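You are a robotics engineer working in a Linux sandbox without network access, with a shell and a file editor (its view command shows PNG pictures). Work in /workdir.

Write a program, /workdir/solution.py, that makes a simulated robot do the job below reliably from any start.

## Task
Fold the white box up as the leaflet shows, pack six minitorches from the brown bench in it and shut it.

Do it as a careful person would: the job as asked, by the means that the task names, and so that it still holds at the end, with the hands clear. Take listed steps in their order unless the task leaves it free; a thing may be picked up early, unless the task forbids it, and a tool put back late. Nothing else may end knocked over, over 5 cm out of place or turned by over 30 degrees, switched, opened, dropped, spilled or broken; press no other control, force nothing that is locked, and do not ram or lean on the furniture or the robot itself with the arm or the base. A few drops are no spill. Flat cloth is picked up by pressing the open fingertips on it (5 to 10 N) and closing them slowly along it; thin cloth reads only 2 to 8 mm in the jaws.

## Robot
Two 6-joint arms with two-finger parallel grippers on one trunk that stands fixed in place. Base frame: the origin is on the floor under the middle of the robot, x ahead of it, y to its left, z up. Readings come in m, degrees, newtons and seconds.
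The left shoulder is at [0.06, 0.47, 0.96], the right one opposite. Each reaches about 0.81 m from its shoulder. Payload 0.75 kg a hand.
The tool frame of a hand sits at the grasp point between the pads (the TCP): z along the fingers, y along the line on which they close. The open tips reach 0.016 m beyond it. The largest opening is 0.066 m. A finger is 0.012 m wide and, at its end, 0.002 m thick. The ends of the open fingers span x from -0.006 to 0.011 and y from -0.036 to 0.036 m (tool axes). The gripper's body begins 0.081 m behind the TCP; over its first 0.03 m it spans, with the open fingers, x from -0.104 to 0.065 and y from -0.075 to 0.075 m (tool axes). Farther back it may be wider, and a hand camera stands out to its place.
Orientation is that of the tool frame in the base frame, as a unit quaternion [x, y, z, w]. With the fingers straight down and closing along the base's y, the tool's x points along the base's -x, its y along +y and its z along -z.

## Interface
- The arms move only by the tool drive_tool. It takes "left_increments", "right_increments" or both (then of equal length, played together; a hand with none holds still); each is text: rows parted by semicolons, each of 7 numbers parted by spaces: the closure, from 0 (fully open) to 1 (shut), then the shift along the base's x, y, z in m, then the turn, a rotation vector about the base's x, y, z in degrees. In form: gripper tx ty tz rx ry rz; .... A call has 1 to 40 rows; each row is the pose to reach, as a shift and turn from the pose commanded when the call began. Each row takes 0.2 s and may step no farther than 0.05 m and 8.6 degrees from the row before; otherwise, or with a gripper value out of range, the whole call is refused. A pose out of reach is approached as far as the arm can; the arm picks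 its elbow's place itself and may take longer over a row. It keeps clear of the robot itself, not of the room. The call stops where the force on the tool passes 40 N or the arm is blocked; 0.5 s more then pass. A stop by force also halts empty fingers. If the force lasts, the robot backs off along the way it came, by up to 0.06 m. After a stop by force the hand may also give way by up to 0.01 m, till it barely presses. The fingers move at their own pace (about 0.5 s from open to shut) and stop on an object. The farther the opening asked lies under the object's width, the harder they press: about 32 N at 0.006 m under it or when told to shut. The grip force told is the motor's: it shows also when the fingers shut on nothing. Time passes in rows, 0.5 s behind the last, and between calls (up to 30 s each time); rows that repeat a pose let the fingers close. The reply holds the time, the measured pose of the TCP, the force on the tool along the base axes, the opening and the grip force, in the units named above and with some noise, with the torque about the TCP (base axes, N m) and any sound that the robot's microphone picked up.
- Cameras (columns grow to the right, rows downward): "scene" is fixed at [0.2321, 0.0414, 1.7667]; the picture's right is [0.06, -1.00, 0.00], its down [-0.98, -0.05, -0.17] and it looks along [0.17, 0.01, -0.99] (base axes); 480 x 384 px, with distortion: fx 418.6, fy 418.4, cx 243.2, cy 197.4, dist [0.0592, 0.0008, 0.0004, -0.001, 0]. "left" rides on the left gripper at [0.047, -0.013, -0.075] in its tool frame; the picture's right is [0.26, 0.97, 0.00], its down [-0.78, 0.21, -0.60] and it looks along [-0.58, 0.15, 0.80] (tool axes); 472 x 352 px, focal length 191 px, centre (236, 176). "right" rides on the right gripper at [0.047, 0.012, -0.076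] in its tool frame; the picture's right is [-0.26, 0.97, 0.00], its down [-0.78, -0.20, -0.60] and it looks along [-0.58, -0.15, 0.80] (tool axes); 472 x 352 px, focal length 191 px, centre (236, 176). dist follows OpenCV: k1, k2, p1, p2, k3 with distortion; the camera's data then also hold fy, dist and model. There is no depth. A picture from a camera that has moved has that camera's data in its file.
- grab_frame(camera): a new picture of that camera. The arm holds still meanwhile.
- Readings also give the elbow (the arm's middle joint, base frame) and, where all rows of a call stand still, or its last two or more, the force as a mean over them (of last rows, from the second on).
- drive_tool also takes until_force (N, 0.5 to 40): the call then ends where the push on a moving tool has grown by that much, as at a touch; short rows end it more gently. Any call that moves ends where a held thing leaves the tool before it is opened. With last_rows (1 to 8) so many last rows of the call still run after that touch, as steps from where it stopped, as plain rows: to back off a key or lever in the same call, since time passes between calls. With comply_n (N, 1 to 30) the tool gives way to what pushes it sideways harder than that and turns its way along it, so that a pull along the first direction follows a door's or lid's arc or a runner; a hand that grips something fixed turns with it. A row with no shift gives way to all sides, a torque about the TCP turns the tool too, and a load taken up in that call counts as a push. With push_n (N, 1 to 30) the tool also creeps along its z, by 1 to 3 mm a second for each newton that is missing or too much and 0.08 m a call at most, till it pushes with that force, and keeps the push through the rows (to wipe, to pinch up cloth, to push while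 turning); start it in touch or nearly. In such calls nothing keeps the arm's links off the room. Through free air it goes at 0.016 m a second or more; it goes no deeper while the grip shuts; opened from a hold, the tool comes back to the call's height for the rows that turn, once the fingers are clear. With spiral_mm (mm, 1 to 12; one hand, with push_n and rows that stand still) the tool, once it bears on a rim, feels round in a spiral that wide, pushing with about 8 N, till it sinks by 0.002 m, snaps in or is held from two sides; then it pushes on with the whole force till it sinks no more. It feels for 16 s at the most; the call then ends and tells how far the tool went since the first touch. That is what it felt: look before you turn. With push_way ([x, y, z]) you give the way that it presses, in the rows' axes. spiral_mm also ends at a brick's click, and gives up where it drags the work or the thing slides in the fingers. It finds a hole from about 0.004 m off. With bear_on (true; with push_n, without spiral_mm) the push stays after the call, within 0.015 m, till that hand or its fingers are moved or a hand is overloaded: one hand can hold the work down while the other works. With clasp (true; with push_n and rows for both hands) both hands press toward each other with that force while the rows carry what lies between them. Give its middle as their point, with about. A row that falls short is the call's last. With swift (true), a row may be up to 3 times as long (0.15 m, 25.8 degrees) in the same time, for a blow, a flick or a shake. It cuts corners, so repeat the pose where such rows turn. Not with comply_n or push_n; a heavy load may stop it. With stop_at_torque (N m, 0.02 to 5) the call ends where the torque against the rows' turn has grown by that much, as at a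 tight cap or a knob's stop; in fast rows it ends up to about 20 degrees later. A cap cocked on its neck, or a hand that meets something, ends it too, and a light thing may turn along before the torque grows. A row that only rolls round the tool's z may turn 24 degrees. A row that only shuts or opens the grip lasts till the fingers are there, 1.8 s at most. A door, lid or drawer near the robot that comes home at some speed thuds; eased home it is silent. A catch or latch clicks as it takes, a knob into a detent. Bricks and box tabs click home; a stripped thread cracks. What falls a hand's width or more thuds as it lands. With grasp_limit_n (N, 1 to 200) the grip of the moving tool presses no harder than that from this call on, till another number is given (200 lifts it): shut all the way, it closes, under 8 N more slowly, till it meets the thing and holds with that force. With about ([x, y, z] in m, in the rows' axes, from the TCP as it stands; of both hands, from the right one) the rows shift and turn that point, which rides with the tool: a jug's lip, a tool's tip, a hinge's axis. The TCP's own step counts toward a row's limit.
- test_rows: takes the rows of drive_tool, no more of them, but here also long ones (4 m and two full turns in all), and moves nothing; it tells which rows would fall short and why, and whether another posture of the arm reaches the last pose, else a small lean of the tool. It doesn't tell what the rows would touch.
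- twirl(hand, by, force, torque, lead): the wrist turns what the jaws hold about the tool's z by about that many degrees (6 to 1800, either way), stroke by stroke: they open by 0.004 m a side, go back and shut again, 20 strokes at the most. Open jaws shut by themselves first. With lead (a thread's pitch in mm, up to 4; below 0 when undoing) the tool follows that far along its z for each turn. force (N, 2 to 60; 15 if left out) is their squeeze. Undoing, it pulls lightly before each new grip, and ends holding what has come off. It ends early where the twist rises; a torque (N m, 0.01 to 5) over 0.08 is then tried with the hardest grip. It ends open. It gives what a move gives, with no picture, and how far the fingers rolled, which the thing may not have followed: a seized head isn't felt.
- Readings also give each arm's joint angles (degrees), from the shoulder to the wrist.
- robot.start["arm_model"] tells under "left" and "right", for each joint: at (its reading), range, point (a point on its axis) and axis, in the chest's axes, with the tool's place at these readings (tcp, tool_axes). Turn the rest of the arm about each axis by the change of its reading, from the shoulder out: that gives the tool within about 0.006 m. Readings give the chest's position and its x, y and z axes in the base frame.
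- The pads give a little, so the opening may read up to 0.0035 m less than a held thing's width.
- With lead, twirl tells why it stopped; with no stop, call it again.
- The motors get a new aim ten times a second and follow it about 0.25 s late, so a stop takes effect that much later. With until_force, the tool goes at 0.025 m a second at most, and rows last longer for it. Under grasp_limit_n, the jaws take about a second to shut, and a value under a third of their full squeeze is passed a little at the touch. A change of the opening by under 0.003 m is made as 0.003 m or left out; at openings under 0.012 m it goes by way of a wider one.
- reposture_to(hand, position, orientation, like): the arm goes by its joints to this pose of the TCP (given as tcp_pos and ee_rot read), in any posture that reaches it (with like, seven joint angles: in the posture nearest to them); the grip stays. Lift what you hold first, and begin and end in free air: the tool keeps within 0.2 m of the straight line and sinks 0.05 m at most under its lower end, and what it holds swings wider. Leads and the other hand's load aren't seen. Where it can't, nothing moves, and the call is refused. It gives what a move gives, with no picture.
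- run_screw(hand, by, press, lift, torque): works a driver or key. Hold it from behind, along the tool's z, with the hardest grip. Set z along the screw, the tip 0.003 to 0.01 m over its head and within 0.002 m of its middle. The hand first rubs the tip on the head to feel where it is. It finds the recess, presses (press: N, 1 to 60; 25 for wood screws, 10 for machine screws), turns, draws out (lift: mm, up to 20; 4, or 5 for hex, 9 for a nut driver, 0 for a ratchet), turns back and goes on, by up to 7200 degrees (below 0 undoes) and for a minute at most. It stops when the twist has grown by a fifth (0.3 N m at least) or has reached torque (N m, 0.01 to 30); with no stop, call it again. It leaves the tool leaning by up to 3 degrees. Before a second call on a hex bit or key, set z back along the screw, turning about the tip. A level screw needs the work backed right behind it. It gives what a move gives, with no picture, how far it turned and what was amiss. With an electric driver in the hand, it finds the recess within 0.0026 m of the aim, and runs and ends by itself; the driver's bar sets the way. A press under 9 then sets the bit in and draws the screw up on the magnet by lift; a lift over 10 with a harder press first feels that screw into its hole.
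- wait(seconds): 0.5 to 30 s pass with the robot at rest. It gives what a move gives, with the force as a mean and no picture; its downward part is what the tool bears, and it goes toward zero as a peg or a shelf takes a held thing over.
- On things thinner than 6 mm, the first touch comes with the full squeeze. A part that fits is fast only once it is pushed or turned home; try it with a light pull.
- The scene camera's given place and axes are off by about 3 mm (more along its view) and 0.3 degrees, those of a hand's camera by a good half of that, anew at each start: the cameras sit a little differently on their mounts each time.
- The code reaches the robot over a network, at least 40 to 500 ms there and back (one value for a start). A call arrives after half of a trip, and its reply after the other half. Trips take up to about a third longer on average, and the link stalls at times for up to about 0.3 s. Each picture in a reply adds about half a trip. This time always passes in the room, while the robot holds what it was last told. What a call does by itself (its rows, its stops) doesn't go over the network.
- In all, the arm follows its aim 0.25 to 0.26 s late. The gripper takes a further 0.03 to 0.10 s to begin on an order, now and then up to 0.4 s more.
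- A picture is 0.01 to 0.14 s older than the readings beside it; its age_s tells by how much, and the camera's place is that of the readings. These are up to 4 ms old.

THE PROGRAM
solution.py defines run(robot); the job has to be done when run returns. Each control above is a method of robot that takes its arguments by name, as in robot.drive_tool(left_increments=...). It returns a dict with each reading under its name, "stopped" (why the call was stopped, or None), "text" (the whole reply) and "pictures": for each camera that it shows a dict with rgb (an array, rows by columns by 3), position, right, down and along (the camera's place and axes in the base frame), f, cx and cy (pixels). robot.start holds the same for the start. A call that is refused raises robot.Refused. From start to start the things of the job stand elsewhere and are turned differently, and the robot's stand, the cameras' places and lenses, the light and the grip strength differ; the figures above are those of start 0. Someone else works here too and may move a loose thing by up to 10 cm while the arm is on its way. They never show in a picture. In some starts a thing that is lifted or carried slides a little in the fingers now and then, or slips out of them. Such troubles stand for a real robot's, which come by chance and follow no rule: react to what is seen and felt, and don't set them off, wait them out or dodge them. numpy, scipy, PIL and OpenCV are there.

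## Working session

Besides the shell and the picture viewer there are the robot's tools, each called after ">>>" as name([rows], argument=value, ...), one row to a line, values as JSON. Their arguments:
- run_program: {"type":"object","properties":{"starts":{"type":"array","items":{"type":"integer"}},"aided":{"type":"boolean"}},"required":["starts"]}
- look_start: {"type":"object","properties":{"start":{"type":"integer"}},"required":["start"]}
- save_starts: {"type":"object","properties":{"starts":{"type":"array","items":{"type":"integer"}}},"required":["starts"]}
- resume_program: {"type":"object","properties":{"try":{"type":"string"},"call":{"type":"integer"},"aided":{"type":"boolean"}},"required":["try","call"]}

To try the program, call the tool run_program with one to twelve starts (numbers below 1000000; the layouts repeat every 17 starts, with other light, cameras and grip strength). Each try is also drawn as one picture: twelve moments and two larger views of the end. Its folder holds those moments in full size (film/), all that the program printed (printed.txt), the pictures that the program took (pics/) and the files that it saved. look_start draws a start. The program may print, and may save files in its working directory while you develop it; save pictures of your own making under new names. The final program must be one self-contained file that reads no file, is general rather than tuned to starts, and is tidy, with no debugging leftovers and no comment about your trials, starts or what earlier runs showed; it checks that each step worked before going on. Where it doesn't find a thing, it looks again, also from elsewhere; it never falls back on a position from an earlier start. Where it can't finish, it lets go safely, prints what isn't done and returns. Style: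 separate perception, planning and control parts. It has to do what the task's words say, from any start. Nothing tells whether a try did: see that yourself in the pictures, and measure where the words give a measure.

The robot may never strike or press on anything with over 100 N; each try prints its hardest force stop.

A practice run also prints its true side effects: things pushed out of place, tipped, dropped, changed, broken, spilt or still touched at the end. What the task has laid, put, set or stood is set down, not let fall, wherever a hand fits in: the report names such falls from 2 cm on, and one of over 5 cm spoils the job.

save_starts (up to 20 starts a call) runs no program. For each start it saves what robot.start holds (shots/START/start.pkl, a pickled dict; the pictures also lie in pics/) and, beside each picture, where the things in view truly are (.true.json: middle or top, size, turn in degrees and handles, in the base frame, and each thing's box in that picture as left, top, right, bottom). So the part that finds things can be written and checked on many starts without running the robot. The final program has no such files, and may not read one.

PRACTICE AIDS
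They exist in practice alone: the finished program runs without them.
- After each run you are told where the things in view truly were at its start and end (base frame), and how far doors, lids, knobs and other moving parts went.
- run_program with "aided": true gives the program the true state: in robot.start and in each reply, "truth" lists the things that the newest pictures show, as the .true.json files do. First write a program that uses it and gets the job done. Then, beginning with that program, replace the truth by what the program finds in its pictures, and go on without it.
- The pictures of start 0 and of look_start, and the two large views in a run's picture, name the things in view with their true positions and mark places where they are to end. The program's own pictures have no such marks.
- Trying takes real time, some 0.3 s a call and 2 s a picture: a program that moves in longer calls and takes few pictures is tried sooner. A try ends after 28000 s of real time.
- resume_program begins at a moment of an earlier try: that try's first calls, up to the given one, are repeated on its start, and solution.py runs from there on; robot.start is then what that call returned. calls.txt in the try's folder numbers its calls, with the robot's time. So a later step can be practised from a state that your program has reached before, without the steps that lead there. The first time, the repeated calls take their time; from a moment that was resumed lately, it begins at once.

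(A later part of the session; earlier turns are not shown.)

```bash
cd /workdir && cat src/b_see.py
```

```text
# ======================================================================================
# Perception
# ======================================================================================

def _mount(sign):
    R = np.array([[0.2564 * sign, -0.7755, -0.5769], [0.9666, 0.2057 * sign, 0.153 * sign], [0.0, -0.5968, 0.8023]])
    return pose([0.047, -0.0128 * sign, -0.0752], Rotation.from_matrix(R).as_matrix())


GOOD_FIT = 0.55
MOUNT = {"left": _mount(1), "right": _mount(-1)}


class View:
    """A picture, with its camera's lens and the place that came with it."""

    def __init__(self, name, data):
        self.name = name
        self.rgb = np.asarray(data["rgb"], np.float32)
        R = np.column_stack([data["right"], data["down"], data["along"]])
        self.told = pose(data["position"], Rotation.from_matrix(R).as_matrix())
        self.focal = np.array([data["f"], data.get("fy", data["f"])])
        self.centre = np.array([data["cx"], data["cy"]])
        self.dist = np.asarray(data.get("dist", np.zeros(5)), float)

    def _distort(self, xy):
        k1, k2, p1, p2, k3 = self.dist
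        x, y = xy[..., 0], xy[..., 1]
        r = x * x + y * y
        s = 1 + r * (k1 + r * (k2 + r * k3))
        return np.stack([x * s + 2 * p1 * x * y + p2 * (r + 2 * x * x),
                         y * s + p1 * (r + 2 * y * y) + 2 * p2 * x * y], -1)

    def pixels(self, camera, points):
        local = carry(inverse(camera), points)
        xy = local[..., :2] / np.maximum(local[..., 2:], 1e-3)
        return (self._distort(np.clip(xy, -3, 3)) if self.dist.any() else xy) * self.focal + self.centre

    def rays(self, camera, pixels):
        seen = (pixels - self.centre) / self.focal
        xy = seen.copy()
        for _ in range(4 if self.dist.any() else 0):
            xy += seen - self._distort(xy)
        return np.concatenate([xy, np.ones_like(xy[..., :1])], -1) @ camera[:3, :3].T

    def holds(self, pixels, margin=3):
        return ((pixels > margin) & (pixels < np.array(self.rgb.shape[1::-1]) - margin)).all(-1)

    def colours(self, pixels):
        at = [pixels[..., 1] - 0.5, pixels[..., 0] - 0.5]
        return np.stack([map_coordinates(self.rgb[..., c], at, order=1, cval=np.nan) for c in range(3)], -1)

    def steps(self, pixels, normals, radius, level, allowed):
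        """Along each normal, the offset of the best fall of a level; NaN where there is none.

        allowed(inner, outer) rates the colours on the two sides of a fall.
        """
        offsets = np.arange(-radius - 2.5, radius + 2.6, 0.5)
        colours = self.colours(pixels[:, None] + normals[:, None] * offsets[:, None])
        values = level(colours)
        fall = (values[:, 3:-7] - values[:, 7:-3]) * allowed(colours[:, :-10], colours[:, 10:])
        fall = np.nan_to_num(fall) * (1 - 0.4 * (offsets[5:-5] / radius) ** 2)
        best = fall.argmax(1)
        rows = np.arange(len(best))
        profile = values[rows[:, None], best[:, None] + np.arange(11)]
        drop = profile[:, :1] - profile[:, -1:]
        share = np.clip((profile - profile[:, -1:]) / np.where(np.abs(drop) < 1, 1, drop), -0.2, 1.2)
        found = offsets[best] + 0.5 * (share.sum(1) - 0.5)
        good = (fall[rows, best] > 14) & (best > 0) & (best < fall.shape[1] - 1)
        return np.where(good, found, np.nan)


def robust_fit(misfit, x, information, centre, scale, sigma, rounds=4):
    """Gauss-Newton steps on misfits with outliers, under a Gaussian prior; gives x and what the data told."""
    for _ in range(rounds):
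        r = misfit(x)
        J = np.column_stack([(misfit(x + 1e-5 * e) - r) / 1e-5 for e in np.eye(len(x))])
        weight = 1 / (1 + (r / scale) ** 2) / sigma ** 2
        told = J.T @ (J * weight[:, None])
        x = x - np.linalg.solve(told + information, J.T @ (weight * r) + information @ (x - centre))
    return x, told


# Edges of an open finger in the tool's frame: the two ends, and a point on the solid side.
FINGER_EDGES = np.array([[[-2.9, 33.55, 15.3], [-25.9, 39.8, -49.65], [4, 37, -20]],
                         [[7.65, 37.9, 14.6], [18.35, 58.4, -36.3], [4, 37, -20]],
                         [[7.9, 41.05, -55.35], [18.4, 41.3, -55.2], [15, 41, -65]],
                         [[12.9, 40.4, -46.5], [18.5, 41.35, -52.45], [25, 40, -45]],
                         [[1.0, 33.35, 16.9], [5.5, 33.45, 17.1], [3, 33, 0]]]) * MM


def find_mount(view):
    """How a hand's camera truly sits on the tool, from the edges of the open fingers in its picture."""
    shares = np.linspace(0.05, 0.95, 14)[:, None]
    edges = np.concatenate([FINGER_EDGES, FINGER_EDGES * [1, -1, 1]])
    points = np.concatenate([a + shares * (b - a) for a, b, _ in edges])
    information = np.diag(1 / np.array([1.5 * MM] * 3 + [0.0025] * 3) ** 2)
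    x = np.zeros(6)
    for radius in (14, 8, 4, 3):
        camera = MOUNT[view.name] @ nudge(x)
        a, b, solid = np.moveaxis(view.pixels(camera, edges), 1, 0)
        normals = (b - a)[:, ::-1] * [1, -1] / np.linalg.norm(b - a, axis=1)[:, None]
        normals = np.repeat(normals * np.sign((normals * (solid - a)).sum(1))[:, None], len(shares), 0)
        pixels = view.pixels(camera, points)
        found = view.steps(pixels, normals, radius, lambda c: c.max(-1),
                           lambda inner, outer: (outer.max(-1) < 70) & (inner.max(-1) > outer.max(-1) + 30))
        good = np.isfinite(found)
        seen = pixels[good] + normals[good] * found[good, None]
        x, _ = robust_fit(
            lambda x: ((view.pixels(MOUNT[view.name] @ nudge(x), points[good]) - seen) * normals[good]).sum(1),
            x, information, np.zeros(6), radius / 6, 1.0)
    return MOUNT[view.name] @ nudge(x)


def first_hits(bodies, origin, rays):
    """For each ray, the index of the first of the placed solids that it meets (-1: none), and how far off."""
    depths = []
    for solid, frame in bodies:
        depths.append(solid.hit(carry(inverse(frame), origin), rays @ frame[:3, :3]))
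    depths = np.array(depths)
    nearest = depths.min(0)
    return np.where(np.isfinite(nearest), depths.argmin(0), -1), nearest


def box_outline(view, camera, frames, screens):
    """Points on the box's rims that show against the background.

    Gives their panels' indices, their places on the flat blank, their pixels and the outward normals there.
    """
    names = list(PANELS)
    owner = np.concatenate([np.full(len(PANELS[n].rim), k) for k, n in enumerate(names)])
    flat = np.concatenate([PANELS[n].rim for n in names])
    points = np.concatenate([carry(frames[n], PANELS[n].rim) for n in names])
    along = np.concatenate([PANELS[n].rim_along @ frames[n][:3, :3].T for n in names])
    pixels = view.pixels(camera, points)
    depth = carry(inverse(camera), points)[:, 2]
    tangents = view.pixels(camera, points + along * MM) - pixels
    length = np.linalg.norm(tangents, axis=1)
    keep = view.holds(pixels) & (depth > 0.02) & (length > 0.25 * view.focal[0] * MM / np.maximum(depth, 0.02))
    owner, flat, pixels, depth = owner[keep], flat[keep], pixels[keep], depth[keep]
    normals = tangents[keep, ::-1] * [1, -1] / length[keep, None]
    bodies = [(PANELS[n].solid, frames[n]) for n in names] + screens

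    def meets(offset):
        return first_hits(bodies, camera[:3, 3], view.rays(camera, pixels + normals * offset))[0]

    normals = normals * np.where(meets(0.05) == owner, -1, 1)[:, None]
    keep = (meets(-0.05) == owner) & (meets(0.05) < 0) & (meets(1.5) < 0) & (meets(3) < 0)
    inner = meets(-2.5)
    keep &= (inner >= 0) & (inner < len(names))
    return owner[keep], flat[keep], pixels[keep], normals[keep]


def card_on_bench(inner, outer):
    """Whether the first colours are those of card and the second those of the brown bench."""
    def warmth(c):
        return (c[..., 0] + 5) / (c[..., 2] + 5)

    return ((warmth(outer) > 1.16 * warmth(inner)) & (inner[..., 2] > 1.4 * outer[..., 2]) & (inner.min(-1) > 75)
            & (outer[..., 1] < 1.15 * outer[..., 0]) & (outer[..., 0] > 45))


def surfaces(view):
    """For each pixel: 1 where it is pale like card, -1 where it is brown like the bench, else 0."""
    rgb = cv2.GaussianBlur(view.rgb, (0, 0), 0.7) + 5
    warm, green, low = rgb[..., 0] / rgb[..., 2], rgb[..., 1] / np.sqrt(rgb[..., 0] * rgb[..., 2]), rgb.min(-1)
    white = np.percentile(low, 99.5)
    bright = (low > 0.7 * white) & (rgb.max(-1) < 252)
    if not bright.any():
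        return np.zeros_like(low)
    warm, green = np.log(warm / np.median(warm[bright])), np.abs(np.log(green / np.median(green[bright])))
    card = (np.abs(warm) < 0.15) & (green < 0.08) & (low > 0.42 * white)
    bench = (warm > 0.22) & (warm < 0.95) & (green < 0.13) & (rgb[..., 0] > 0.16 * white)
    return card.astype(np.float32) - bench


def find_box(view, camera, angles, near, yaws):
    """The place and turn (x, y, radians) at which the box's silhouette best parts card from bench."""
    cell, half = 4 * MM, 100
    xs, ys = near[0] + cell * np.arange(-half - 70, half + 71), near[1] + cell * np.arange(-half - 90, half + 91)
    grid = np.stack([*np.meshgrid(xs, ys, indexing="ij"), np.full((len(xs), len(ys)), BENCH)], -1)
    pixels = view.pixels(camera, grid).astype(np.float32) - 0.5
    top = cv2.remap(surfaces(view), pixels[..., 0], pixels[..., 1], cv2.INTER_LINEAR)
    eye, found = camera[:3, 3], []
    for yaw in yaws:
        shape = np.zeros((2 * half + 1, 2 * half + 1), np.uint8)
        for name, frame in unfold(angles, pose([*near, BENCH], _about_z(yaw))).items():
            rays = carry(frame, PANELS[name].solid.corners) - eye
            spots = (eye + rays * (BENCH - eye[2]) / rays[:, 2:])[:, :2]
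            cv2.fillConvexPoly(shape, cv2.convexHull(np.int32(16 * ((spots - near) / cell + half))[:, ::-1].copy()), 1, shift=4)
        band = np.ones((7, 7), np.uint8)
        inside, ring = shape - cv2.erode(shape, band), cv2.dilate(shape, band) - shape
        template = (0.15 * shape + inside - 1.3 * ring).astype(np.float32)
        scores = cv2.matchTemplate(top, template, cv2.TM_CCORR) / np.abs(template).sum()
        i, j = np.unravel_index(scores.argmax(), scores.shape)
        found.append((scores[i, j], xs[i + half], ys[j + half], yaw))
    return max(found)[1:]


def find_torches(view, camera):
    """The poses of the torches in a picture, each with whether it shows whole; dark panels tell touching ones apart."""
    eye, middle = camera[:3, 3], BENCH + 10 * MM
    ways = np.array([[cos(a), sin(a)] for a in range(0, 360, 10)])

    def flatten(rays):
        return (eye + rays * (middle - eye[2]) / rays[:, 2:])[:, :2]

    def fit(spots):
        reach = (spots @ ways.T).max(0)

        def misfit(x):
            return ((flatten(carry(lying(*x[:3]), TORCH.corners) - eye) @ ways.T).max(0) + x[3] - reach) / MM

        centre, (length, width), degrees = cv2.minAreaRect(np.float32(spots / MM))
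        x = np.array([*np.array(centre) * MM, np.radians(degrees + 90 * (length < width)), 0])
        for scale in (4, 1.5):
            x, _ = robust_fit(misfit, x, np.diag([1, 1, 1, 1 / (0.3 * MM) ** 2]), x * [1, 1, 1, 0], scale, 1.0)
        return lying(*x[:3]), np.sqrt(np.mean(misfit(x) ** 2)) < 3

    def spots_of(mask):
        rays = view.rays(camera, (np.argwhere(mask)[:, ::-1] + 0.5) / 2)
        return flatten(rays[rays[:, 2] < -0.15])

    def area(spots):
        return cv2.contourArea(cv2.convexHull(np.float32(spots / MM))) if len(spots) > 30 else 0

    def parts(mask):
        count, labels = cv2.connectedComponents(np.uint8(mask))
        return [labels == k for k in range(1, count) if (labels == k).sum() > 60]

    def off_panel(spots, panel):
        centre, sides, degrees = cv2.minAreaRect(np.float32(panel / MM))
        along = (spots / MM - centre) @ _about_z(np.radians(degrees + 90 * (sides[0] < sides[1])))[:2, :2]
        return (np.abs(along) / [38, 15]).max(1)

    rgb = cv2.resize(view.rgb, None, fx=2, fy=2, interpolation=cv2.INTER_LINEAR) + 8
    found = []
    for green in parts(rgb[..., 1] > 1.45 * np.maximum(rgb[..., 0], rgb[..., 2])):
        spots = spots_of(green)
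        groups = [spots]
        if area(spots) > 3600:
            hull = cv2.fillConvexPoly(np.zeros(green.shape, np.uint8), cv2.convexHull(np.int32(np.argwhere(green)[:, ::-1])), 1)
            dark = np.uint8((hull > 0) & (rgb[..., 1] < 0.45 * np.median(rgb[green, 1])) & (rgb[..., 2] > 0.85 * rgb[..., 0]))
            panels = [p for p in map(spots_of, parts(cv2.morphologyEx(dark, cv2.MORPH_OPEN, np.ones((3, 3))))) if area(p) > 250]
            if len(panels) > 1:
                owner = np.argmin([off_panel(spots, panel) for panel in panels], 0)
                groups = [spots[owner == k] for k in range(len(panels))]
        found += [fit(group) for group in groups if area(group) > 400]
    return found


class Belief:
    """One Gaussian estimate of the box's pose and creases, the arms' errors and the scene camera's error."""

    def __init__(self, chains):
        self.chains = chains
        self.mounts = dict(MOUNT)
        spread = {"box": [0.02, 0.02, 0.1], "creases": [1e-4] * len(CREASES),
                  "scene": [3 * MM, 3 * MM, 6 * MM, 0.005, 0.005, 0.005]}
        for side in HANDS:
            spread[side + " stand"] = [4 * MM, 4 * MM, 0.5 * MM]
            spread[side + " joints"] = np.radians([0.7, 0.7, 0.7, 1.5, 2, 3.5])
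            spread[side + " flex"] = np.radians([0.4, 0.6, 0.8, 0.8])
            spread[side + " hand"] = [0.5 * MM] * 3 + [0.002] * 3
            spread[side + " local"] = [0.6 * MM] * 3 + [0.002] * 3
        ends = np.cumsum([len(v) for v in spread.values()])
        self.at = {name: np.arange(end - len(v), end) for (name, v), end in zip(spread.items(), ends)}
        self.x = np.zeros(ends[-1])
        self.cov = np.diag(np.concatenate(list(spread.values())) ** 2)
        self.seen_from = {side: None for side in HANDS}

    # ---- what is believed

    def box(self, x=None):
        px, py, yaw = self.x[self.at["box"]] if x is None else x
        return pose([px, py, BENCH], _about_z(yaw))

    def angles(self):
        return dict(zip(CREASES, np.degrees(self.x[self.at["creases"]])))

    def angle(self, name):
        return self.angles()[name]

    def doubt(self, name):
        k = self.at["creases"][CREASES.index(name)]
        return np.degrees(np.sqrt(self.cov[k, k]))

    def frames(self):
        return unfold(self.angles(), self.box())

    def _hand_errors(self, side, q):
        """How the state bears on the error of a tool's pose, in the tool's own axes."""
        chain = self.chains[side]
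        R = chain.tool(q)[:3, :3]
        J = np.kron(np.eye(2), R.T) @ chain.jacobian(q)
        H = np.zeros((6, len(self.x)))
        H[:3, self.at[side + " stand"]] = R.T
        H[:, self.at[side + " joints"]] = J
        H[:, self.at[side + " flex"]] = (J * chain.levers(q).sum(1))[:, 1:5]
        H[:, self.at[side + " hand"]] = np.eye(6)
        H[:, self.at[side + " local"]] = np.eye(6)
        return H

    def tool(self, side, q):
        """Where the tool truly is when the joints read q."""
        return self.chains[side].tool(q) @ nudge(self._hand_errors(side, q) @ self.x)

    def joints(self, side, T):
        """What the joints must read for the tool to be truly at T; None if it is too far."""
        chain = self.chains[side]
        q = chain.joints(T)
        for _ in range(2):
            if q is not None:
                q = chain.joints(T @ inverse(nudge(self._hand_errors(side, q) @ self.x)))
        return q

    # ---- what changes it

    def _reset(self, k, value, sigma):
        self.cov[k, :] = self.cov[:, k] = 0
        self.x[k], self.cov[k, k] = value, sigma ** 2

    def place_box(self, x, y, yaw, sigma=0.01):
        for k, value, s in zip(self.at["box"], (x, y, yaw), (sigma, sigma, sigma / 0.15)):
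            self._reset(k, value, s)

    def shift_box(self, shift):
        self.x[self.at["box"][:2]] += shift[:2]

    def loosen_box(self, sigma):
        k = self.at["box"]
        self.cov[k, k] += np.array([sigma, sigma, sigma / 0.12]) ** 2

    def expect(self, name, degrees, sigma):
        self._reset(self.at["creases"][CREASES.index(name)], np.radians(degrees), np.radians(sigma))

    def _camera(self, view, q):
        """The camera's pose as a function of six error terms, and how the state bears on those."""
        if view.name == "scene":
            H = np.zeros((6, len(self.x)))
            H[:, self.at["scene"]] = np.eye(6)
            return (lambda e: view.told @ nudge(e)), H
        read = self.chains[view.name].tool(q[view.name])
        return (lambda e: read @ nudge(e) @ self.mounts[view.name]), self._hand_errors(view.name, q[view.name])

    def camera(self, view, q):
        place, H = self._camera(view, q)
        return place(H @ self.x)

    def _forget_local(self, side, q):
        if self.seen_from[side] is not None:
            keep = np.exp(-np.abs(q - self.seen_from[side]).sum() / 1.5)
            k = self.at[side + " local"]
            self.x[k] *= keep
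            self.cov[k, :] *= keep
            self.cov[:, k] *= keep
            self.cov[k, k] += (1 - keep ** 2) * np.array([0.6 * MM] * 3 + [0.002] * 3) ** 2
        self.seen_from[side] = q

    def screens(self, q, gaps):
        """The solids of both hands and forearms, where they are believed to be."""
        return [body for side in HANDS for body in arm_bodies(self.chains[side], q[side], self.tool(side, q[side]), gaps[side])]

    def observe(self, view, q, gaps, guesses=({},)):
        """Fit the box's outline in a picture, from the best of some guesses at its creases, and learn from a good fit.

        Gives the share of the outline that was found.
        """
        if view.name != "scene":
            self._forget_local(view.name, q[view.name])
        place, H = self._camera(view, q)
        loose = [name for name in CREASES if self.doubt(name) > 0.02]
        H = np.vstack([H, np.eye(len(self.x))[np.r_[self.at["box"], self.at["creases"][[CREASES.index(n) for n in loose]]]]])
        centre, spread = H @ self.x, H @ self.cov @ H.T
        information = np.linalg.inv(spread)
        screens = [b for b in self.screens(q, gaps) if b[0].distance(carry(inverse(b[1]), place(centre[:6])[:3, 3])) > 0]
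        angles = self.angles()

        def frames_at(z):
            return unfold({**angles, **dict(zip(loose, np.degrees(z[9:])))}, self.box(z[6:9]))

        def fit(z):
            for radius in (8, 5, 3, 3) if view.name == "scene" else (22, 13, 7, 4, 3):
                owner, flat, pixels, normals = box_outline(view, place(z[:6]), frames_at(z), screens)
                found = view.steps(pixels, normals, radius, lambda c: c[..., 2], card_on_bench)
                good = np.isfinite(found)
                if good.sum() < 12:
                    return 0.0, z, None
                beyond, card = view.colours(pixels + 3.5 * normals), np.nanmedian(view.colours(pixels - 2.5 * normals)[good], 0)
                telling = good | card_on_bench(card, beyond) | (beyond[:, 2] > 0.72 * card[2])
                owner, flat, normals, seen = owner[good], flat[good], normals[good], (pixels + normals * found[:, None])[good]

                def misfit(z):
                    T = np.array(list(frames_at(z).values()))[owner]
                    points = np.einsum("nij,nj->ni", T[:, :3, :3], flat) + T[:, :3, 3]
                    return ((view.pixels(place(z[:6]), points) - seen) * normals).sum(1)

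                z, told = robust_fit(misfit, z, information, centre, radius / 6, 1.0, rounds=3)
            return (np.abs(misfit(z)) < 0.8).sum() / max(telling.sum(), len(good) / 2), z, told

        starts = [np.r_[centre[:9], np.radians([{**angles, **guess}[name] for name in loose])] for guess in guesses]
        share, z, told = max(map(fit, starts), key=lambda result: result[0])
        if share > GOOD_FIT:
            gain = self.cov @ H.T @ information
            self.x = self.x + gain @ (z - centre)
            self.cov = self.cov - gain @ (spread - np.linalg.inv(told + information)) @ gain.T
            self.cov = (self.cov + self.cov.T) / 2
        return share

    def search(self, view, q, yaws):
        """Take the box to be wherever the scene camera shows it best."""
        x, y, yaw = self.x[self.at["box"]]
        self.place_box(*find_box(view, self.camera(view, q), self.angles(), np.array([x, y]), yaw + np.radians(yaws)))
```

```bash
cd /workdir && cat src/c_plan.py
```

```text
# ======================================================================================
# Planning (places are given in millimetres, in a frame that is named with them)
# ======================================================================================

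NO_PUSH = np.zeros(3)
DOWN = -UP
SWING = 0
TOP = CARD / MM


class Station:
    """A pose of the tool on its way, with the opening and the push (a force at a point of the tool) wanted there.

    That point goes there in a straight line, by step metres a row; with step SWING the arm goes by its joints.
    """

    def __init__(self, T, gap=None, push=NO_PUSH, point=TIP, step=0.03, dwell=0):
        self.T, self.gap, self.push, self.point, self.step, self.dwell = T, gap, push, point, step, dwell


def station(frame, spot, R, point=TIP / MM, gap=None, push=NO_PUSH, step=30, dwell=0):
    """The station that has a point of the tool at a spot, with the tool's axes R."""
    point = np.asarray(point, float) * MM
    return Station(frame @ pose(np.asarray(spot, float) * MM - R @ point, R), None if gap is None else gap * MM,
                   np.asarray(push, float), point, step * MM, dwell)


def raised(T, millimetres, gap=None, step=30):
    return Station(pose(UP * millimetres * MM) @ T, None if gap is None else gap * MM, step=step * MM)


def hand_axes(heading, lean=0.0, tilt=0.0, flip=1):
    """Tool axes with the fingers down and closing along a heading (degrees from x).

    The fingertips then swing toward that heading by lean, and to its left by tilt; flip turns the tool half round.
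    """
    R = axes([sin(lean) * cos(tilt), sin(tilt), -cos(lean) * cos(tilt)], flip * np.array([cos(lean), 0, sin(lean)]))
    return turn(UP, heading) @ R


def low_corner(R):
    """The x, in the tool's frame, of the lower end of a fingertip."""
    return np.interp(R[2, 0], [-0.05, 0.05], [7.4, -2.6])


def rim_points(frames, but=()):
    return np.concatenate([carry(frames[name], PANELS[name].rim[::3]) for name in PANELS if name not in but])


def body_points(bodies, spacing=0.02):
    return np.concatenate([carry(frame, solid.skin(spacing)) for solid, frame in bodies])


def clearance(bodies, points):
    """The least distance of placed solids from the bench, the trunk and the given points."""
    x, _, z = body_points(bodies).T
    least = min(z.min() - BENCH, np.maximum(x - TRUNK_FRONT, z - TRUNK_TOP).min())
    return min([least] + [solid.distance(carry(inverse(frame), points)).min() for solid, frame in bodies])


def room_along(chain, stations):
    """The least room of the joints at the stations; below zero where the wrist would have to roll past its end."""
    path = [chain.joints(s.T) for s in stations]
    room = min(map(joint_room, path))
    return room if room < 0 or np.abs(np.diff(np.array(path)[:, 5])).max(initial=0) < np.pi else -1.0


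def worth(belief, side, stations, points):
    """How much room the stations leave to the joints, and to the hand's body among the points."""
    joints = min(room_along(belief.chains[side], stations), 0.25)
    if joints < 0.04:
        return -np.inf
    room = min([0.03] + [clearance(hand_bodies(s.T, 0)[2:], points) for s in stations])
    return joints / 0.25 + 2 * room / 0.03 if room > 2 * MM else -np.inf


def choose(belief, side, options, stations_of, points, cost=lambda option: 0.0):
    """The option that is worth most beyond its cost."""
    worths = [worth(belief, side, stations_of(option), points) - cost(option) for option in options]
    if max(worths) == -np.inf:
        raise Trouble("the %s hand finds no way to its work" % side)
    return options[int(np.argmax(worths))]


class Lever:
    """Raises a flat panel with one hand: a fingertip stands by the crease, the other pad takes the free edge."""

    INSET = 8.0
    STROKE = 42.0

    def __init__(self, name, width, along, tilt, flip):
        panel = PANELS[name]
        self.width, self.tilt, self.flip = width, tilt, flip
        across = np.abs(panel.axis) * along * MM
        self.local = pose(panel.hinge * [1, 1, 0] + across, turn(UP, np.degrees(np.arctan2(*panel.outward[1::-1]))))

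    def at(self, box, lean, span, press=0.0, height=0.0, inset=INSET, gap=None, **pace):
        """The pivot finger's tip by the crease, the other finger span away, the hand leaning inward."""
        R = hand_axes(0, lean, self.tilt, self.flip)
        return station(box @ self.local, (-inset - 2, 0, TOP + height), R, (low_corner(R), -self.flip * (span / 2 + 2.2), 16),
                       span if gap is None else gap, DOWN * press, **pace)

    def at_edge(self, box, degrees, beyond, height, press=0.0, **pace):
        """The outer finger's tip beyond the edge of the panel as it stands, the pivot finger a little over the card."""
        R, gap = hand_axes(0, -7, self.tilt, self.flip), self.span(degrees) + 5 * (degrees >= 8)
        return station(box @ self.local, (self.width * cos(degrees) + beyond, 0, height), R,
                       (low_corner(R), self.flip * (gap / 2 + 0.2), 16), gap, DOWN * press, **pace)

    def span(self, degrees):
        return self.INSET + self.width * cos(degrees)

    def level(self):
        """The lean at which the outer finger touches the bench while the pivot finger stands on the card."""
        return -np.degrees(np.arcsin(TOP / self.span(0)))

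    def extremes(self, box):
        return [self.at_edge(box, 0, 5, 75), self.at_edge(box, 0, 5, 0), self.at(box, self.STROKE, self.span(0)),
                self.at(box, 0, 3), self.at(box, 33, 3)]


def pinching(frame, spot, way, flip, tilt=0.0, **how):
    """The station that has a panel between the pads: the tips at a spot of the flat blank, pointing along a way."""
    return station(frame, (*spot, TOP / 2), turn(UP, tilt) @ axes([*way, 0], [0, 0, flip]), **how)


def shifted(s, millimetres, gap=None, step=30):
    return Station(pose(np.asarray(millimetres, float) * MM) @ s.T, None if gap is None else gap * MM, step=step * MM)


def wall_grip(box, name, along, flip, **how):
    """The station that has a side wall, upright, between the pads."""
    outward = PANELS[name].outward[0]
    return pinching(unfold({name: 90}, box)[name], (outward * 114, along), (-outward, 0), flip, **how)


def tipped(box, degrees, over="near side"):
    """The box tipped over the foot of one wall."""
    edge = pose(PANELS[over].hinge * [1, 1, 0])
    return box @ edge @ pose(R=turn(PANELS[over].axis, -degrees)) @ inverse(edge)


class Roller:
    """Raises the front wall from below its free edge and rolls the inner wall over, with the leading finger of a hand."""

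    ALONG = -175.0

    def __init__(self, across, tilt, flip):
        self.across, self.tilt, self.flip = across, tilt, flip

    def axes(self, lean):
        """The upright hand tilts along the wall for reach, the leaning one the other way so that the wrist stays bent."""
        return hand_axes(90, lean, np.interp(lean, [0, 10, 26, 42], [self.tilt, 0.7 * self.tilt, 4, 8]), self.flip)

    def spot(self, front, curl, along, tip=0.0):
        """Where a point on the inner wall's outer face is, in the frame of the level box; the ridge bends first."""
        ridge = np.interp(curl, [0, 20, 100, 180], [0, 11, 88, 90])
        frame = unfold({"front": front, "ridge": ridge, "inner": curl - ridge}, tipped(np.eye(4), tip))["inner"]
        return carry(frame, np.array([np.interp(front, [40, 91], [35, self.across]), along, 0]) * MM) / MM

    def under(self, box, front, curl=0.0, tip=0.0, shift=(0, 0, 0), force=0.0, **how):
        """The free edge lies on the back of the shut fingers."""
        reach, lean = np.interp(front, [0, 40], [23, 16]), np.interp(front, [0, 25], [48, 56])
        return station(box, self.spot(front, curl, -189, tip) + shift, self.axes(lean),
                       (2.4, self.flip * (2.2 + 0.42 * reach), 16 - reach), 0, box[:3, :3] @ [0, 0.8, 0.6] * force, **how)

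    def over(self, box, front, curl, lean, gap, force, **how):
        """The leading fingertip pushes on the inner wall."""
        R, push = self.axes(lean), box[:3, :3] @ [0, sin(front + curl) * (curl < 120), cos(min(front + curl, 230))] * force
        return station(box, self.spot(front, curl, self.ALONG), R,
                       (low_corner(R), self.flip * (gap / 2 + np.interp(curl, [70, 110], [2.2, 0.2])), 16), gap, push, 8, **how)

    def fork(self, box, height, gap, back=-88.0, lean=0.0, force=0.0, **how):
        """The fingers stand astride the rolled wall, the trailing one at its back."""
        R = self.axes(lean)
        return station(box, (self.across, back, height), R, (low_corner(R), -self.flip * gap / 2, 16), gap, DOWN * force, 8, **how)

    def pinch(self, box, height, lean=0.0, force=0.0, gap=0, **how):
        """The fingers are round the rolled wall."""
        R = self.axes(lean)
        return station(box, (self.across, -83.5, height), R, (low_corner(R), 0, 16), gap, DOWN * force, 8, **how)


def front_grip(box, across, tilt, flip, height=14, **how):
    """The station that has the rolled front wall between the pads."""
    return station(box, (across, -83.2, height), hand_axes(90, 0, tilt, flip), **how)


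def under_flap(box, across, tilt, flip, back, lid=0.0, along=318, height=0.0, **how):
    """The open fingers lie astride the flap, the lower tip on its outer face."""
    spot = carry(unfold({"back": back, "lid": lid})["flap"], np.array([across, along, 0]) * MM) / MM
    R = hand_axes(-90, np.clip(90 - back - lid, -10, 40), tilt, flip)
    return station(box, spot + UP * height, R, (2.4, -flip * 33, 16), 66, **how)


def wing_grip(box, name, angles, tilt, flip, **how):
    side = PANELS[name].outward[0]
    return pinching(unfold(angles, box)[name], (side * 130, 269), (0, -1), flip, -side * tilt, **how)


def flap_grip(box, across, angles, tilt, flip, **how):
    return pinching(unfold(angles, box)["flap"], (across, 312), (0, -1), flip, tilt, **how)


def drawn_back(s, millimetres, gap=None, step=30):
    return shifted(s, -s.T[:3, 2] * millimetres, gap, step)


def on_lid(box, back, lid, flip, along=120.0, height=0.0, gap=0, **how):
    """The leading fingertip is on the outside of the lid, along from its crease, or that much off it."""
    frame = unfold({"back": back, "lid": lid})["lid"]
    lean = np.interp(back + lid, [45, 100, 140, 161, 180], [-76, -54, -42, -30, -14])
    spot = carry(frame, PANELS["lid"].hinge * [1, 1, 0] + np.array([0, along, -height]) * MM) / MM
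    return station(box, spot, hand_axes(90, lean, 0, flip), (2.4, -flip * (gap / 2 + 1.2), 16), gap, **how)


def astride_lid(box, lid, flip, slack=0.0, **how):
    """The leading fingertip is on the lid, the other one behind the upright back wall."""
    lean = np.interp(90 + lid, [140, 161, 180], [42, 30, 14])
    return on_lid(box, 90, lid, flip, 50, gap=(50 * sin(lid) + 1.35 * cos(lid) + 0.2 + slack) / cos(lean), **how)


def before_flap(box, y, z, flip, **how):
    """The shut fingertips point at the flap from the front."""
    R = hand_axes(0, 0, 45, flip)
    return station(box, (0, y, z), R, (2.4 - 5 * np.sign(R[2, 0]) * -1, 0, 16), 0, **how)


PLACES = [pose([x * MM, y * MM, CARD]) for y in (44, 3, -38) for x in (41, -41)]
HALF_TURN = pose(R=turn(UP, 180))
HOVER = 55


def torch_grip(torch, tilt, flip, lean, height=0.0, **how):
    """The station that has a lying torch between the pads, or that much above it."""
    R = hand_axes(90, lean, tilt, flip)
    return station(torch, (0, 0, 5.5 + 0.25 * abs(lean) + height), R, (low_corner(R), 0, 16), **how)


def torch_grips(belief, side, torch, points, gap):
    """For each way of holding a torch that lies so (tilt, flip), the best lean of the hand and what it is worth."""
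    best = {}
    for tilt, flip, lean in itertools.product((0, -15, 15, -30, 30, -38, 38, -44, 44), (1, -1), (0, -7, 7, -14, 14)):
        grip = torch_grip(torch, tilt, flip, lean)
        value = worth(belief, side, [grip, raised(grip.T, HOVER + 10)], points) - abs(tilt) / 50 - abs(lean) / 14
        if value > -np.inf:
            room = min(solid.distance(carry(inverse(frame), points)).min() for solid, frame in hand_bodies(grip.T, gap * MM)[:2])
            value += min(room / (3 * MM) - 1, 0)
            if room > -3 * MM and value > best.get((tilt, flip), (-np.inf,))[0]:
                best[tilt, flip] = value, lean
    return best


def plan_transfer(belief, side, torch, targets, points):
    """The best way for a hand to lay a torch on one of the targets: (hold, lean at the start, target, lean there), or None."""
    takes, found = torch_grips(belief, side, torch, points, 44), []
    for target in targets if takes else ():
        for hold, (value, lean) in torch_grips(belief, side, target, points, 36).items():
            if hold in takes:
                start, end = torch_grip(torch, *hold, takes[hold][1], HOVER).T, torch_grip(target, *hold, lean, HOVER).T
                if room_along(belief.chains[side], [Station(blend(start, end, share)) for share in np.linspace(0, 1, 7)]) > 0.03:
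                    found.append((value + takes[hold][0] - angle_between(start, end) / 200, (hold, takes[hold][1], target, lean)))
    return max(found, key=lambda entry: entry[0])[1] if found else None


def torch_points(torches):
    return body_points([(TORCH, T) for T in torches], 8 * MM) if torches else np.zeros((0, 3))


def relay_spots(torch, points):
    """Free places in the middle of the bench, where one hand can leave a torch for the other."""
    spots = [lying(x, y, np.radians(yaw)) for y in (-0.02, -0.05, 0.0, -0.08) for x in (0.33, 0.37, 0.29, 0.41) for yaw in (0, 30, -30)]
    free = [T for T in spots if (np.abs(carry(inverse(T), points)[:, :2]) > [0.05, 0.042]).any(1).all()]
    return free
```

```bash
cd /workdir && cat src/d_ctl.py exp/dev.py exp/e26.py
```

```text
# ======================================================================================
# Control
# ======================================================================================

STIFFNESS = np.array([75.0, 230.0, 225.0, 60.0, 58.0, 20.0])
LEAST_GAP_CHANGE = 3.2 * MM


def servo_lag(chain, q):
    """By how much each joint's command must lead it: against its weight, and against its friction."""
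    lever = chain.levers(q)
    sag = [0, 0.04 + lever[1] @ [0.22, -1.69, -1.18], -0.42, -2.2 * lever[3, 2], 0.05 - 1.8 * lever[4, 2], 0.05]
    rub = [0.22, 0.16 + 0.48 * abs(lever[1].sum()), 0.2 + 0.38 * abs(lever[2].sum()), 0.12, 0.1, 0.28]
    return np.radians(sag), np.radians(rub)


class Arm:
    """What has been asked of one arm: the joint readings wanted, and the command that should bring them."""

    def __init__(self, side, start):
        self.side = side
        self.chain = Chain(side, start)
        self.q = read_joints(self.chain, start, side)
        self.gap = start[side + "_finger_gap"]
        self.asked_gap = OPEN_GAP
        self.restart()

    def restart(self, command=None):
        """Begin anew from a known command, or from one that is guessed to hold the arm where it is."""
        self.adrift = command is None
        self.command = self.chain.tool(self.q + 0.75 * servo_lag(self.chain, self.q)[0]) if self.adrift else command
        self.goal = self.q.copy()
        self.push, self.point = NO_PUSH, TIP
        self.strain, self.slide, self.trim = np.zeros((3, 6))

    def holding(self):
        """The row that keeps the arm as it is meant to be."""
        return self.goal, self.asked_gap, self.push, self.point

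    def lead(self, q, push, point):
        """The pose to command next, so that the joints come to read q while a point of the tool pushes."""
        strain = self.chain.jacobian(q).T @ np.r_[push, cross(self.chain.tool(q)[:3, :3] @ point, push)] / STIFFNESS
        self.slide = np.clip(self.slide + (q - self.goal + strain - self.strain) / np.radians(0.04), -1, 1)
        self.trim *= np.exp(-np.abs(q - self.goal).sum() / 0.3)
        self.goal, self.push, self.point, self.strain = q, push, point, strain
        sag, rub = servo_lag(self.chain, q)
        return self.chain.tool(q + strain + sag + rub * self.slide + self.trim)

    def correct(self):
        """Lean the command against the error that is left."""
        error = self.goal - self.q
        off = np.abs(error) > np.radians([0.06, 0.06, 0.08, 0.15, 0.15, 0.4])
        back = off & (np.sign(error) != np.sign(self.slide))
        self.trim += np.where(back, 0.6, 0.9) * error * off
        self.slide = np.where(back, 0.7 * np.sign(error), self.slide)

    def spell(self, rows, final):
        """The text of drive_tool for rows of (joint readings, gap, push, its point)."""
        origin, lines = self.command, []
        for q, gap, push, point in rows:
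            if abs(gap - self.asked_gap) > LEAST_GAP_CHANGE or gap == final:
                self.asked_gap = gap
            self.command = self.lead(q, push, point)
            row = [1 - np.clip(self.asked_gap / OPEN_GAP, 0, 1), *(self.command[:3, 3] - origin[:3, 3]),
                   *np.degrees(rotvec(self.command[:3, :3] @ origin[:3, :3].T))]
            lines.append(" ".join("%.6f" % v for v in row))
        return ";".join(lines)


class Rig:
    """The robot with its belief: moves in true poses and takes pictures."""

    def __init__(self, robot):
        self.robot = robot
        self.reply = robot.start
        self.arms = {side: Arm(side, robot.start) for side in HANDS}
        self.belief = Belief({side: arm.chain for side, arm in self.arms.items()})
        self.lost_hold = False

    def _take(self, reply):
        self.reply = reply
        for side, arm in self.arms.items():
            arm.q = read_joints(arm.chain, reply, side)
            arm.gap = reply[side + "_finger_gap"]

    def q(self):
        return {side: arm.q for side, arm in self.arms.items()}

    def gaps(self):
        return {side: arm.gap for side, arm in self.arms.items()}

    def squeeze(self, side):
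        return self.reply[side + "_grasp_force"]

    def force(self, side):
        return np.array(self.reply[side + "_wrist_force"])

    def tool(self, side):
        return self.belief.tool(side, self.arms[side].q)

    def aimed(self, side):
        return self.belief.tool(side, self.arms[side].goal)

    def error(self, side):
        return carry(self.tool(side), TIP) - carry(self.aimed(side), TIP)

    def wait(self, seconds):
        self._take(self.robot.wait(seconds=seconds))

    def picture(self, camera):
        return View(camera, self.robot.grab_frame(camera=camera)["pictures"][camera])

    def look(self, camera, **how):
        return self.belief.observe(self.picture(camera), self.q(), self.gaps(), **how)

    def anchor(self, side, T):
        """Go by the joints to a read pose, which makes the arm's command known."""
        self._take(self.robot.reposture_to(hand=side, position=T[:3, 3].tolist(),
                                           orientation=Rotation.from_matrix(T[:3, :3]).as_quat().tolist()))
        self.arms[side].restart(T)

    def solve(self, side, T):
        q = self.belief.joints(side, T)
        if joint_room(q) < 0:
            raise Trouble("the %s hand cannot reach %s" % (side, np.round(T[:3, 3], 3)))
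        return q

    def _swing(self, side, q, end):
        """Joint readings along a straight line in joint space, easing into its end."""
        path = [self.arms[side].chain.tool(q + (end - q) * share) for share in np.linspace(0, 1, 13)]
        pace = max(max(np.linalg.norm(B[:3, 3] - A[:3, 3]) / 0.036, angle_between(A, B) / 6.8) for A, B in zip(path, path[1:]))
        count = int(np.ceil(12 * pace + 1e-3))
        return [q + (end - q) * share for share in np.r_[np.arange(1, count) / count, 1 - 0.3 / count, 1]]

    @staticmethod
    def _rows_needed(last, station):
        A, B = last.T @ pose(station.point), station.T @ pose(station.point)
        opening = 0 if None in (last.gap, station.gap) else abs(station.gap - last.gap)
        return int(np.ceil(max(np.linalg.norm(B[:3, 3] - A[:3, 3]) / station.step, angle_between(A, B) / 6.5,
                               np.linalg.norm(station.push - last.push) / 7, opening / 0.013, 1e-3)))

    def _line(self, side, last, station, count):
        """Joint readings that lead the station's point of the tool to it in a straight line."""
        A, B = last.T @ pose(station.point), station.T @ pose(station.point)
        return [self.solve(side, blend(A, B, k / count) @ pose(-station.point)) for k in range(1, count + 1)]

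    def _present(self, side):
        return Station(self.aimed(side), self.arms[side].asked_gap, self.arms[side].push)

    def track(self, side, stations, counts=None):
        last, q, rows = self._present(side), self.arms[side].goal, []
        for n, station in enumerate(stations):
            gap = last.gap if station.gap is None else station.gap
            if station.step == SWING:
                path = self._swing(side, q, self.solve(side, station.T))
            else:
                path = self._line(side, last, station, counts[n] if counts else self._rows_needed(last, station))
            for k, q in enumerate(path + path[-1:] * station.dwell, 1):
                left = max(1 - k / len(path), 0)
                rows.append((q, gap + (last.gap - gap) * left, station.push + (last.push - station.push) * left, station.point))
            last = Station(station.T, gap, station.push)
        return rows

    def play(self, tracks, unbroken=False, **options):
        """Run rows for one hand or for both; a call that ends as a held thing leaves is taken up again, unless unbroken."""
        count = max(len(rows) for rows in tracks.values())
        tracks = {side: rows + rows[-1:] * (count - len(rows)) for side, rows in tracks.items()}
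        first, self.lost_hold = 0, False
        while first < count:
            last = min(first + 40, count)
            texts = {side + "_increments": self.arms[side].spell(rows[first:last], rows[-1][1]) for side, rows in tracks.items()}
            self._take(self.robot.drive_tool(**texts, **options))
            stop = self.reply["stopped"] or ""
            if stop or "out of reach" in self.reply["text"]:
                for side, arm in self.arms.items():
                    tracks.setdefault(side, [arm.holding()] * count)
                    arm.restart()
                if "left the tool" not in stop:
                    raise Trouble("a move was cut short (%s)" % (stop or "out of reach"))
                self.lost_hold = True
                if unbroken:
                    return
                last = first + int(re.search(r"row (\d+)", stop).group(1)) - 1
            first = last

    def move(self, left=None, right=None, **options):
        for side, way in zip(HANDS, (left, right)):
            if way and way[0].step == SWING and self.arms[side].adrift:
                self.anchor(side, self.arms[side].command)
        self.play({side: self.track(side, way) for side, way in zip(HANDS, (left, right)) if way}, **options)

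    def duet(self, left, right, **options):
        """Both hands pass their stations pair by pair."""
        ways = dict(zip(HANDS, (left, right)))
        counts = np.max([list(map(self._rows_needed, [self._present(side), *way], way)) for side, way in ways.items()], 0)
        self.play({side: self.track(side, way, list(counts)) for side, way in ways.items()}, **options)

    def go(self, side, *stations, **options):
        self.move(**{side: stations}, **options)

    def settle(self, *sides, within=1.0 * MM, tries=2):
        """In free air, bring the fingertips to where they are aimed."""
        for _ in range(tries):
            off = [side for side in sides if np.linalg.norm(self.error(side)) > within]
            if not off:
                return
            for side in off:
                self.arms[side].correct()
            self.play({side: [(self.arms[side].goal, self.arms[side].asked_gap, NO_PUSH, TIP)] for side in off})

import pickle, time
np.set_printoptions(precision=1,suppress=True,linewidth=200)
NAMES={'left side':'near side','right side':'far side','left back ear':'near back ear','left front ear':'near front ear','right back ear':'far back ear','right front ear':'far front ear','back wall':'back','front wall':'front','wall top':'ridge','inner wall':'inner','lid':'lid','lid flap':'flap','left lid wing':'near wing','right lid wing':'far wing'}
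import builtins
def print(*a,**k):
    with open('trace.txt','a') as f: builtins.print(*a,file=f)
    if a and str(a[0]).startswith(('MARK','TROUBLE','!')): builtins.print(*a)
def short(n): return ''.join(w[0] for w in n.split()).upper() if ' ' in n else n
class Rec:
    def __init__(s,robot):
        s.base=0; s.r=robot; s.start=robot.start; s.log=[('start',{},robot.start)]; s.Refused=robot.Refused; s.truth={}; s.tbox=None; s.fresh=set(); s.t=0; s.eat(robot.start)
    def eat(s,r):
        s.t=r.get('time_s',s.t)
        if 'truth' in r: s.fresh=set()
        for t in r.get('truth',[]):
            if t['name']=='white box': s.tbox=t
            elif t['name'].startswith('white box') and 'now' in t: s.truth[NAMES[t['name'][10:]]]=t['now']; s.fresh.add(NAMES[t['name'][10:]])
    def __getattr__(s,n):
        f=getattr(s.r,n)
        def g(**k):
            r=f(**k); s.log.append((n,k,r)); s.eat(r)
            odd=[l for l in r.get('text','').split('\n') if l and not l.startswith(('left_','right_','chest','time','left j','right j','stops so far','truth'))]
            if odd and n!='grab_frame': print('   #%d SAYS'%s.ncalls(),[o[:110] for o in odd])
            return r
        return g
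    def note(s,*a): s.log.append(('note',{},a))
    def ncalls(s): return s.base+sum(1 for l in s.log if l[0] not in('note','start'))
    def save(s): pickle.dump(s.log,open('log.pkl','wb'))
def tell(job,tag):
    rig=job.rig; r=rig.robot; Bi=inverse(rig.belief.box()); o=[]
    for h in HANDS:
        p=carry(Bi@rig.tool(h),TIP)*1000
        if p[2]<200 and abs(p[1])<400: o.append('%s%s e%s g%.1f/%.0f F%.0f'%(h[0],np.round(p).astype(int),np.round(Bi[:3,:3]@rig.error(h)*1000).astype(int),rig.arms[h].gap*1000,rig.squeeze(h),rig.force(h)[2]))
    b=r.tbox
    print('#%d %.0fs'%(r.ncalls(),r.t),tag,*o,'|','%d %d %d y%d t%d'%(*np.round(np.array(b['centre'])*1000),b['yaw'],b['tilt']) if b else '',' '.join('%s%.0f'%(short(n),a) for n,a in r.truth.items() if abs(a)>2 and n in r.fresh))
def snap(rig,cam,**k):
    v=rig.picture(cam); rig.robot.note('belief',cam,rig.belief.x.copy(),rig.belief.cov.copy(),rig.q(),rig.gaps(),dict(rig.belief.mounts)); return v
def see(job,cam,**k):
    rig=job.rig
    v=snap(rig,cam); s=rig.belief.observe(v,rig.q(),rig.gaps(),**k); b=rig.belief.x[:3]
    print('  see',cam,'%.2f'%s,b[:2]*1000,'%.1f'%np.degrees(b[2]),' '.join('%s%.0f(%.0f)'%(short(n),a,rig.belief.doubt(n)) for n,a in rig.belief.angles().items() if abs(a)>2 and rig.belief.doubt(n)>0.1)); return s
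Job.tell=tell; Job.look=see
def begin(robot):
    job=Job(robot); rig=job.rig; B=rig.belief
    for h in HANDS: B.mounts[h]=find_mount(View(h,robot.start['pictures'][h]))
    B.place_box(0.45,0.15,0)
    for h in HANDS: rig.anchor(h,PARK[h])
    B.search(snap(rig,'scene'),rig.q(),np.arange(-180,180,4)); job.look('scene')
    return job
def run(robot):
    r=Rec(robot)
    try: main(r)
    except Trouble as e: print('TROUBLE',e)
    finally: r.save()
def mark(job,name):
    rig=job.rig; r=rig.robot
    blob=pickle.dumps(({k:v for k,v in job.__dict__.items() if k not in('rig','belief')},rig.__dict__|{'robot':None,'reply':{k:v for k,v in rig.reply.items() if k not in('pictures','truth')},'arms':{h:a.__dict__|{'chain':a.chain.__dict__} for h,a in rig.arms.items()},'belief':{k:v for k,v in rig.belief.__dict__.items() if k!='chains'}},r.ncalls(),r.truth,r.tbox))
    open('mark_%s.pkl'%name,'wb').write(blob); print('MARK',name,r.ncalls())
def restore(robot):
    import base64
    j,d,robot.base,robot.truth,robot.tbox=pickle.loads(base64.b64decode(STATE))
    def make(c,d): o=c.__new__(c); o.__dict__.update(d); return o
    arms={h:make(Arm,a|{'chain':make(Chain,a['chain'])}) for h,a in d['arms'].items()}
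    rig=make(Rig,d|{'robot':robot,'arms':arms,'belief':make(Belief,d['belief']|{'chains':{h:a.chain for h,a in arms.items()}})})
    return make(Job,j|{'rig':rig,'belief':rig.belief})
def resync(job,base):
    """go on from a call that has no mark"""
    rig=job.rig; r=rig.robot; r.base=base; rig._take(r.start)
    for a in rig.arms.values(): a.restart(); a.asked_gap=a.gap if a.gap>0.012 else 0
    r.eat(r.start); b=r.tbox; job.belief.place_box(b['centre'][0],b['centre'][1],np.radians(b['yaw']),0.002)
def horn(box,flip,reach=8.0,lift=0.0,lean=38,across=0,**how):
    """inner pad on the rim's inner edge"""
    R=hand_axes(90,lean,0,flip); gap=how.setdefault('gap',21)
    return station(box,(across,-78.5,51+lift),R,(2.4,flip*gap/2,16-reach),**how)
def main(robot):
    job=restore(robot); rig=job.rig; B=job.belief
    B.place_box(0.331,0.118,np.radians(-1),0.001); box=job.box(); L=-1
    s0=on_lid(box,35,7,L,height=30); f=1
    rig.move([shifted(s0, [0, 30, 40], 0, SWING), s0],[horn(box,f,-60,30,gap=40,step=SWING),horn(box,f,-15,8,gap=40)])
    rig.go('right',horn(box,f,8,6,gap=40,step=8),horn(box,f,8,0,gap=20,push=4*DOWN,step=4,dwell=2)); job.tell('horn')
    rig.go("left",*[on_lid(box,*a,L,along=d,step=12) for a,d in [((68, 11),120), ((88, 15),110), ((90, 30),80),((90,45),52)]],astride_lid(box,50,L,12)); job.tell('up')
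    rig.go("right",horn(box,f,8,0,gap=30),horn(box,f,-45,5,gap=30,step=12),before_flap(box,-120,80,1)); job.tell('out'); mark(job,'up')
    rig.move([astride_lid(box,71,L,6,step=4),astride_lid(box,71,L,0,step=4,dwell=2)],[before_flap(box,-100,80,1)]); job.tell('low')
    rig.settle('right'); snap(rig,'right')
    rig.go('right',before_flap(box,-80,79,1,step=6),before_flap(box,-64,77,1,step=4,dwell=2)); job.tell('pushed')
    rig.duet([astride_lid(box,78,L,step=2)],[before_flap(box,-70,64,1,step=4)]); job.tell('78')
    rig.duet([astride_lid(box,83,L,step=2)],[before_flap(box,-76,60,1,step=4)]); job.tell('83')
    rig.go('right',before_flap(box,-110,75,1,step=10)); job.tell('away'); mark(job,'in')
    for a,p in ((90,0),(90,6),(90,14)):
        rig.go("left",astride_lid(box,a,L,step=2,push=p*DOWN,dwell=3)); job.tell(str(a))
    mark(job,'shut')
    rig.go("left",astride_lid(box,90,L),astride_lid(box,90,L,8),astride_lid(box,90,L,8,height=60,step=3)); job.tell('off')
    rig.go("right",horn(box,f,-70,0,gap=66)); snap(rig,'right'); job.tell('off')
```

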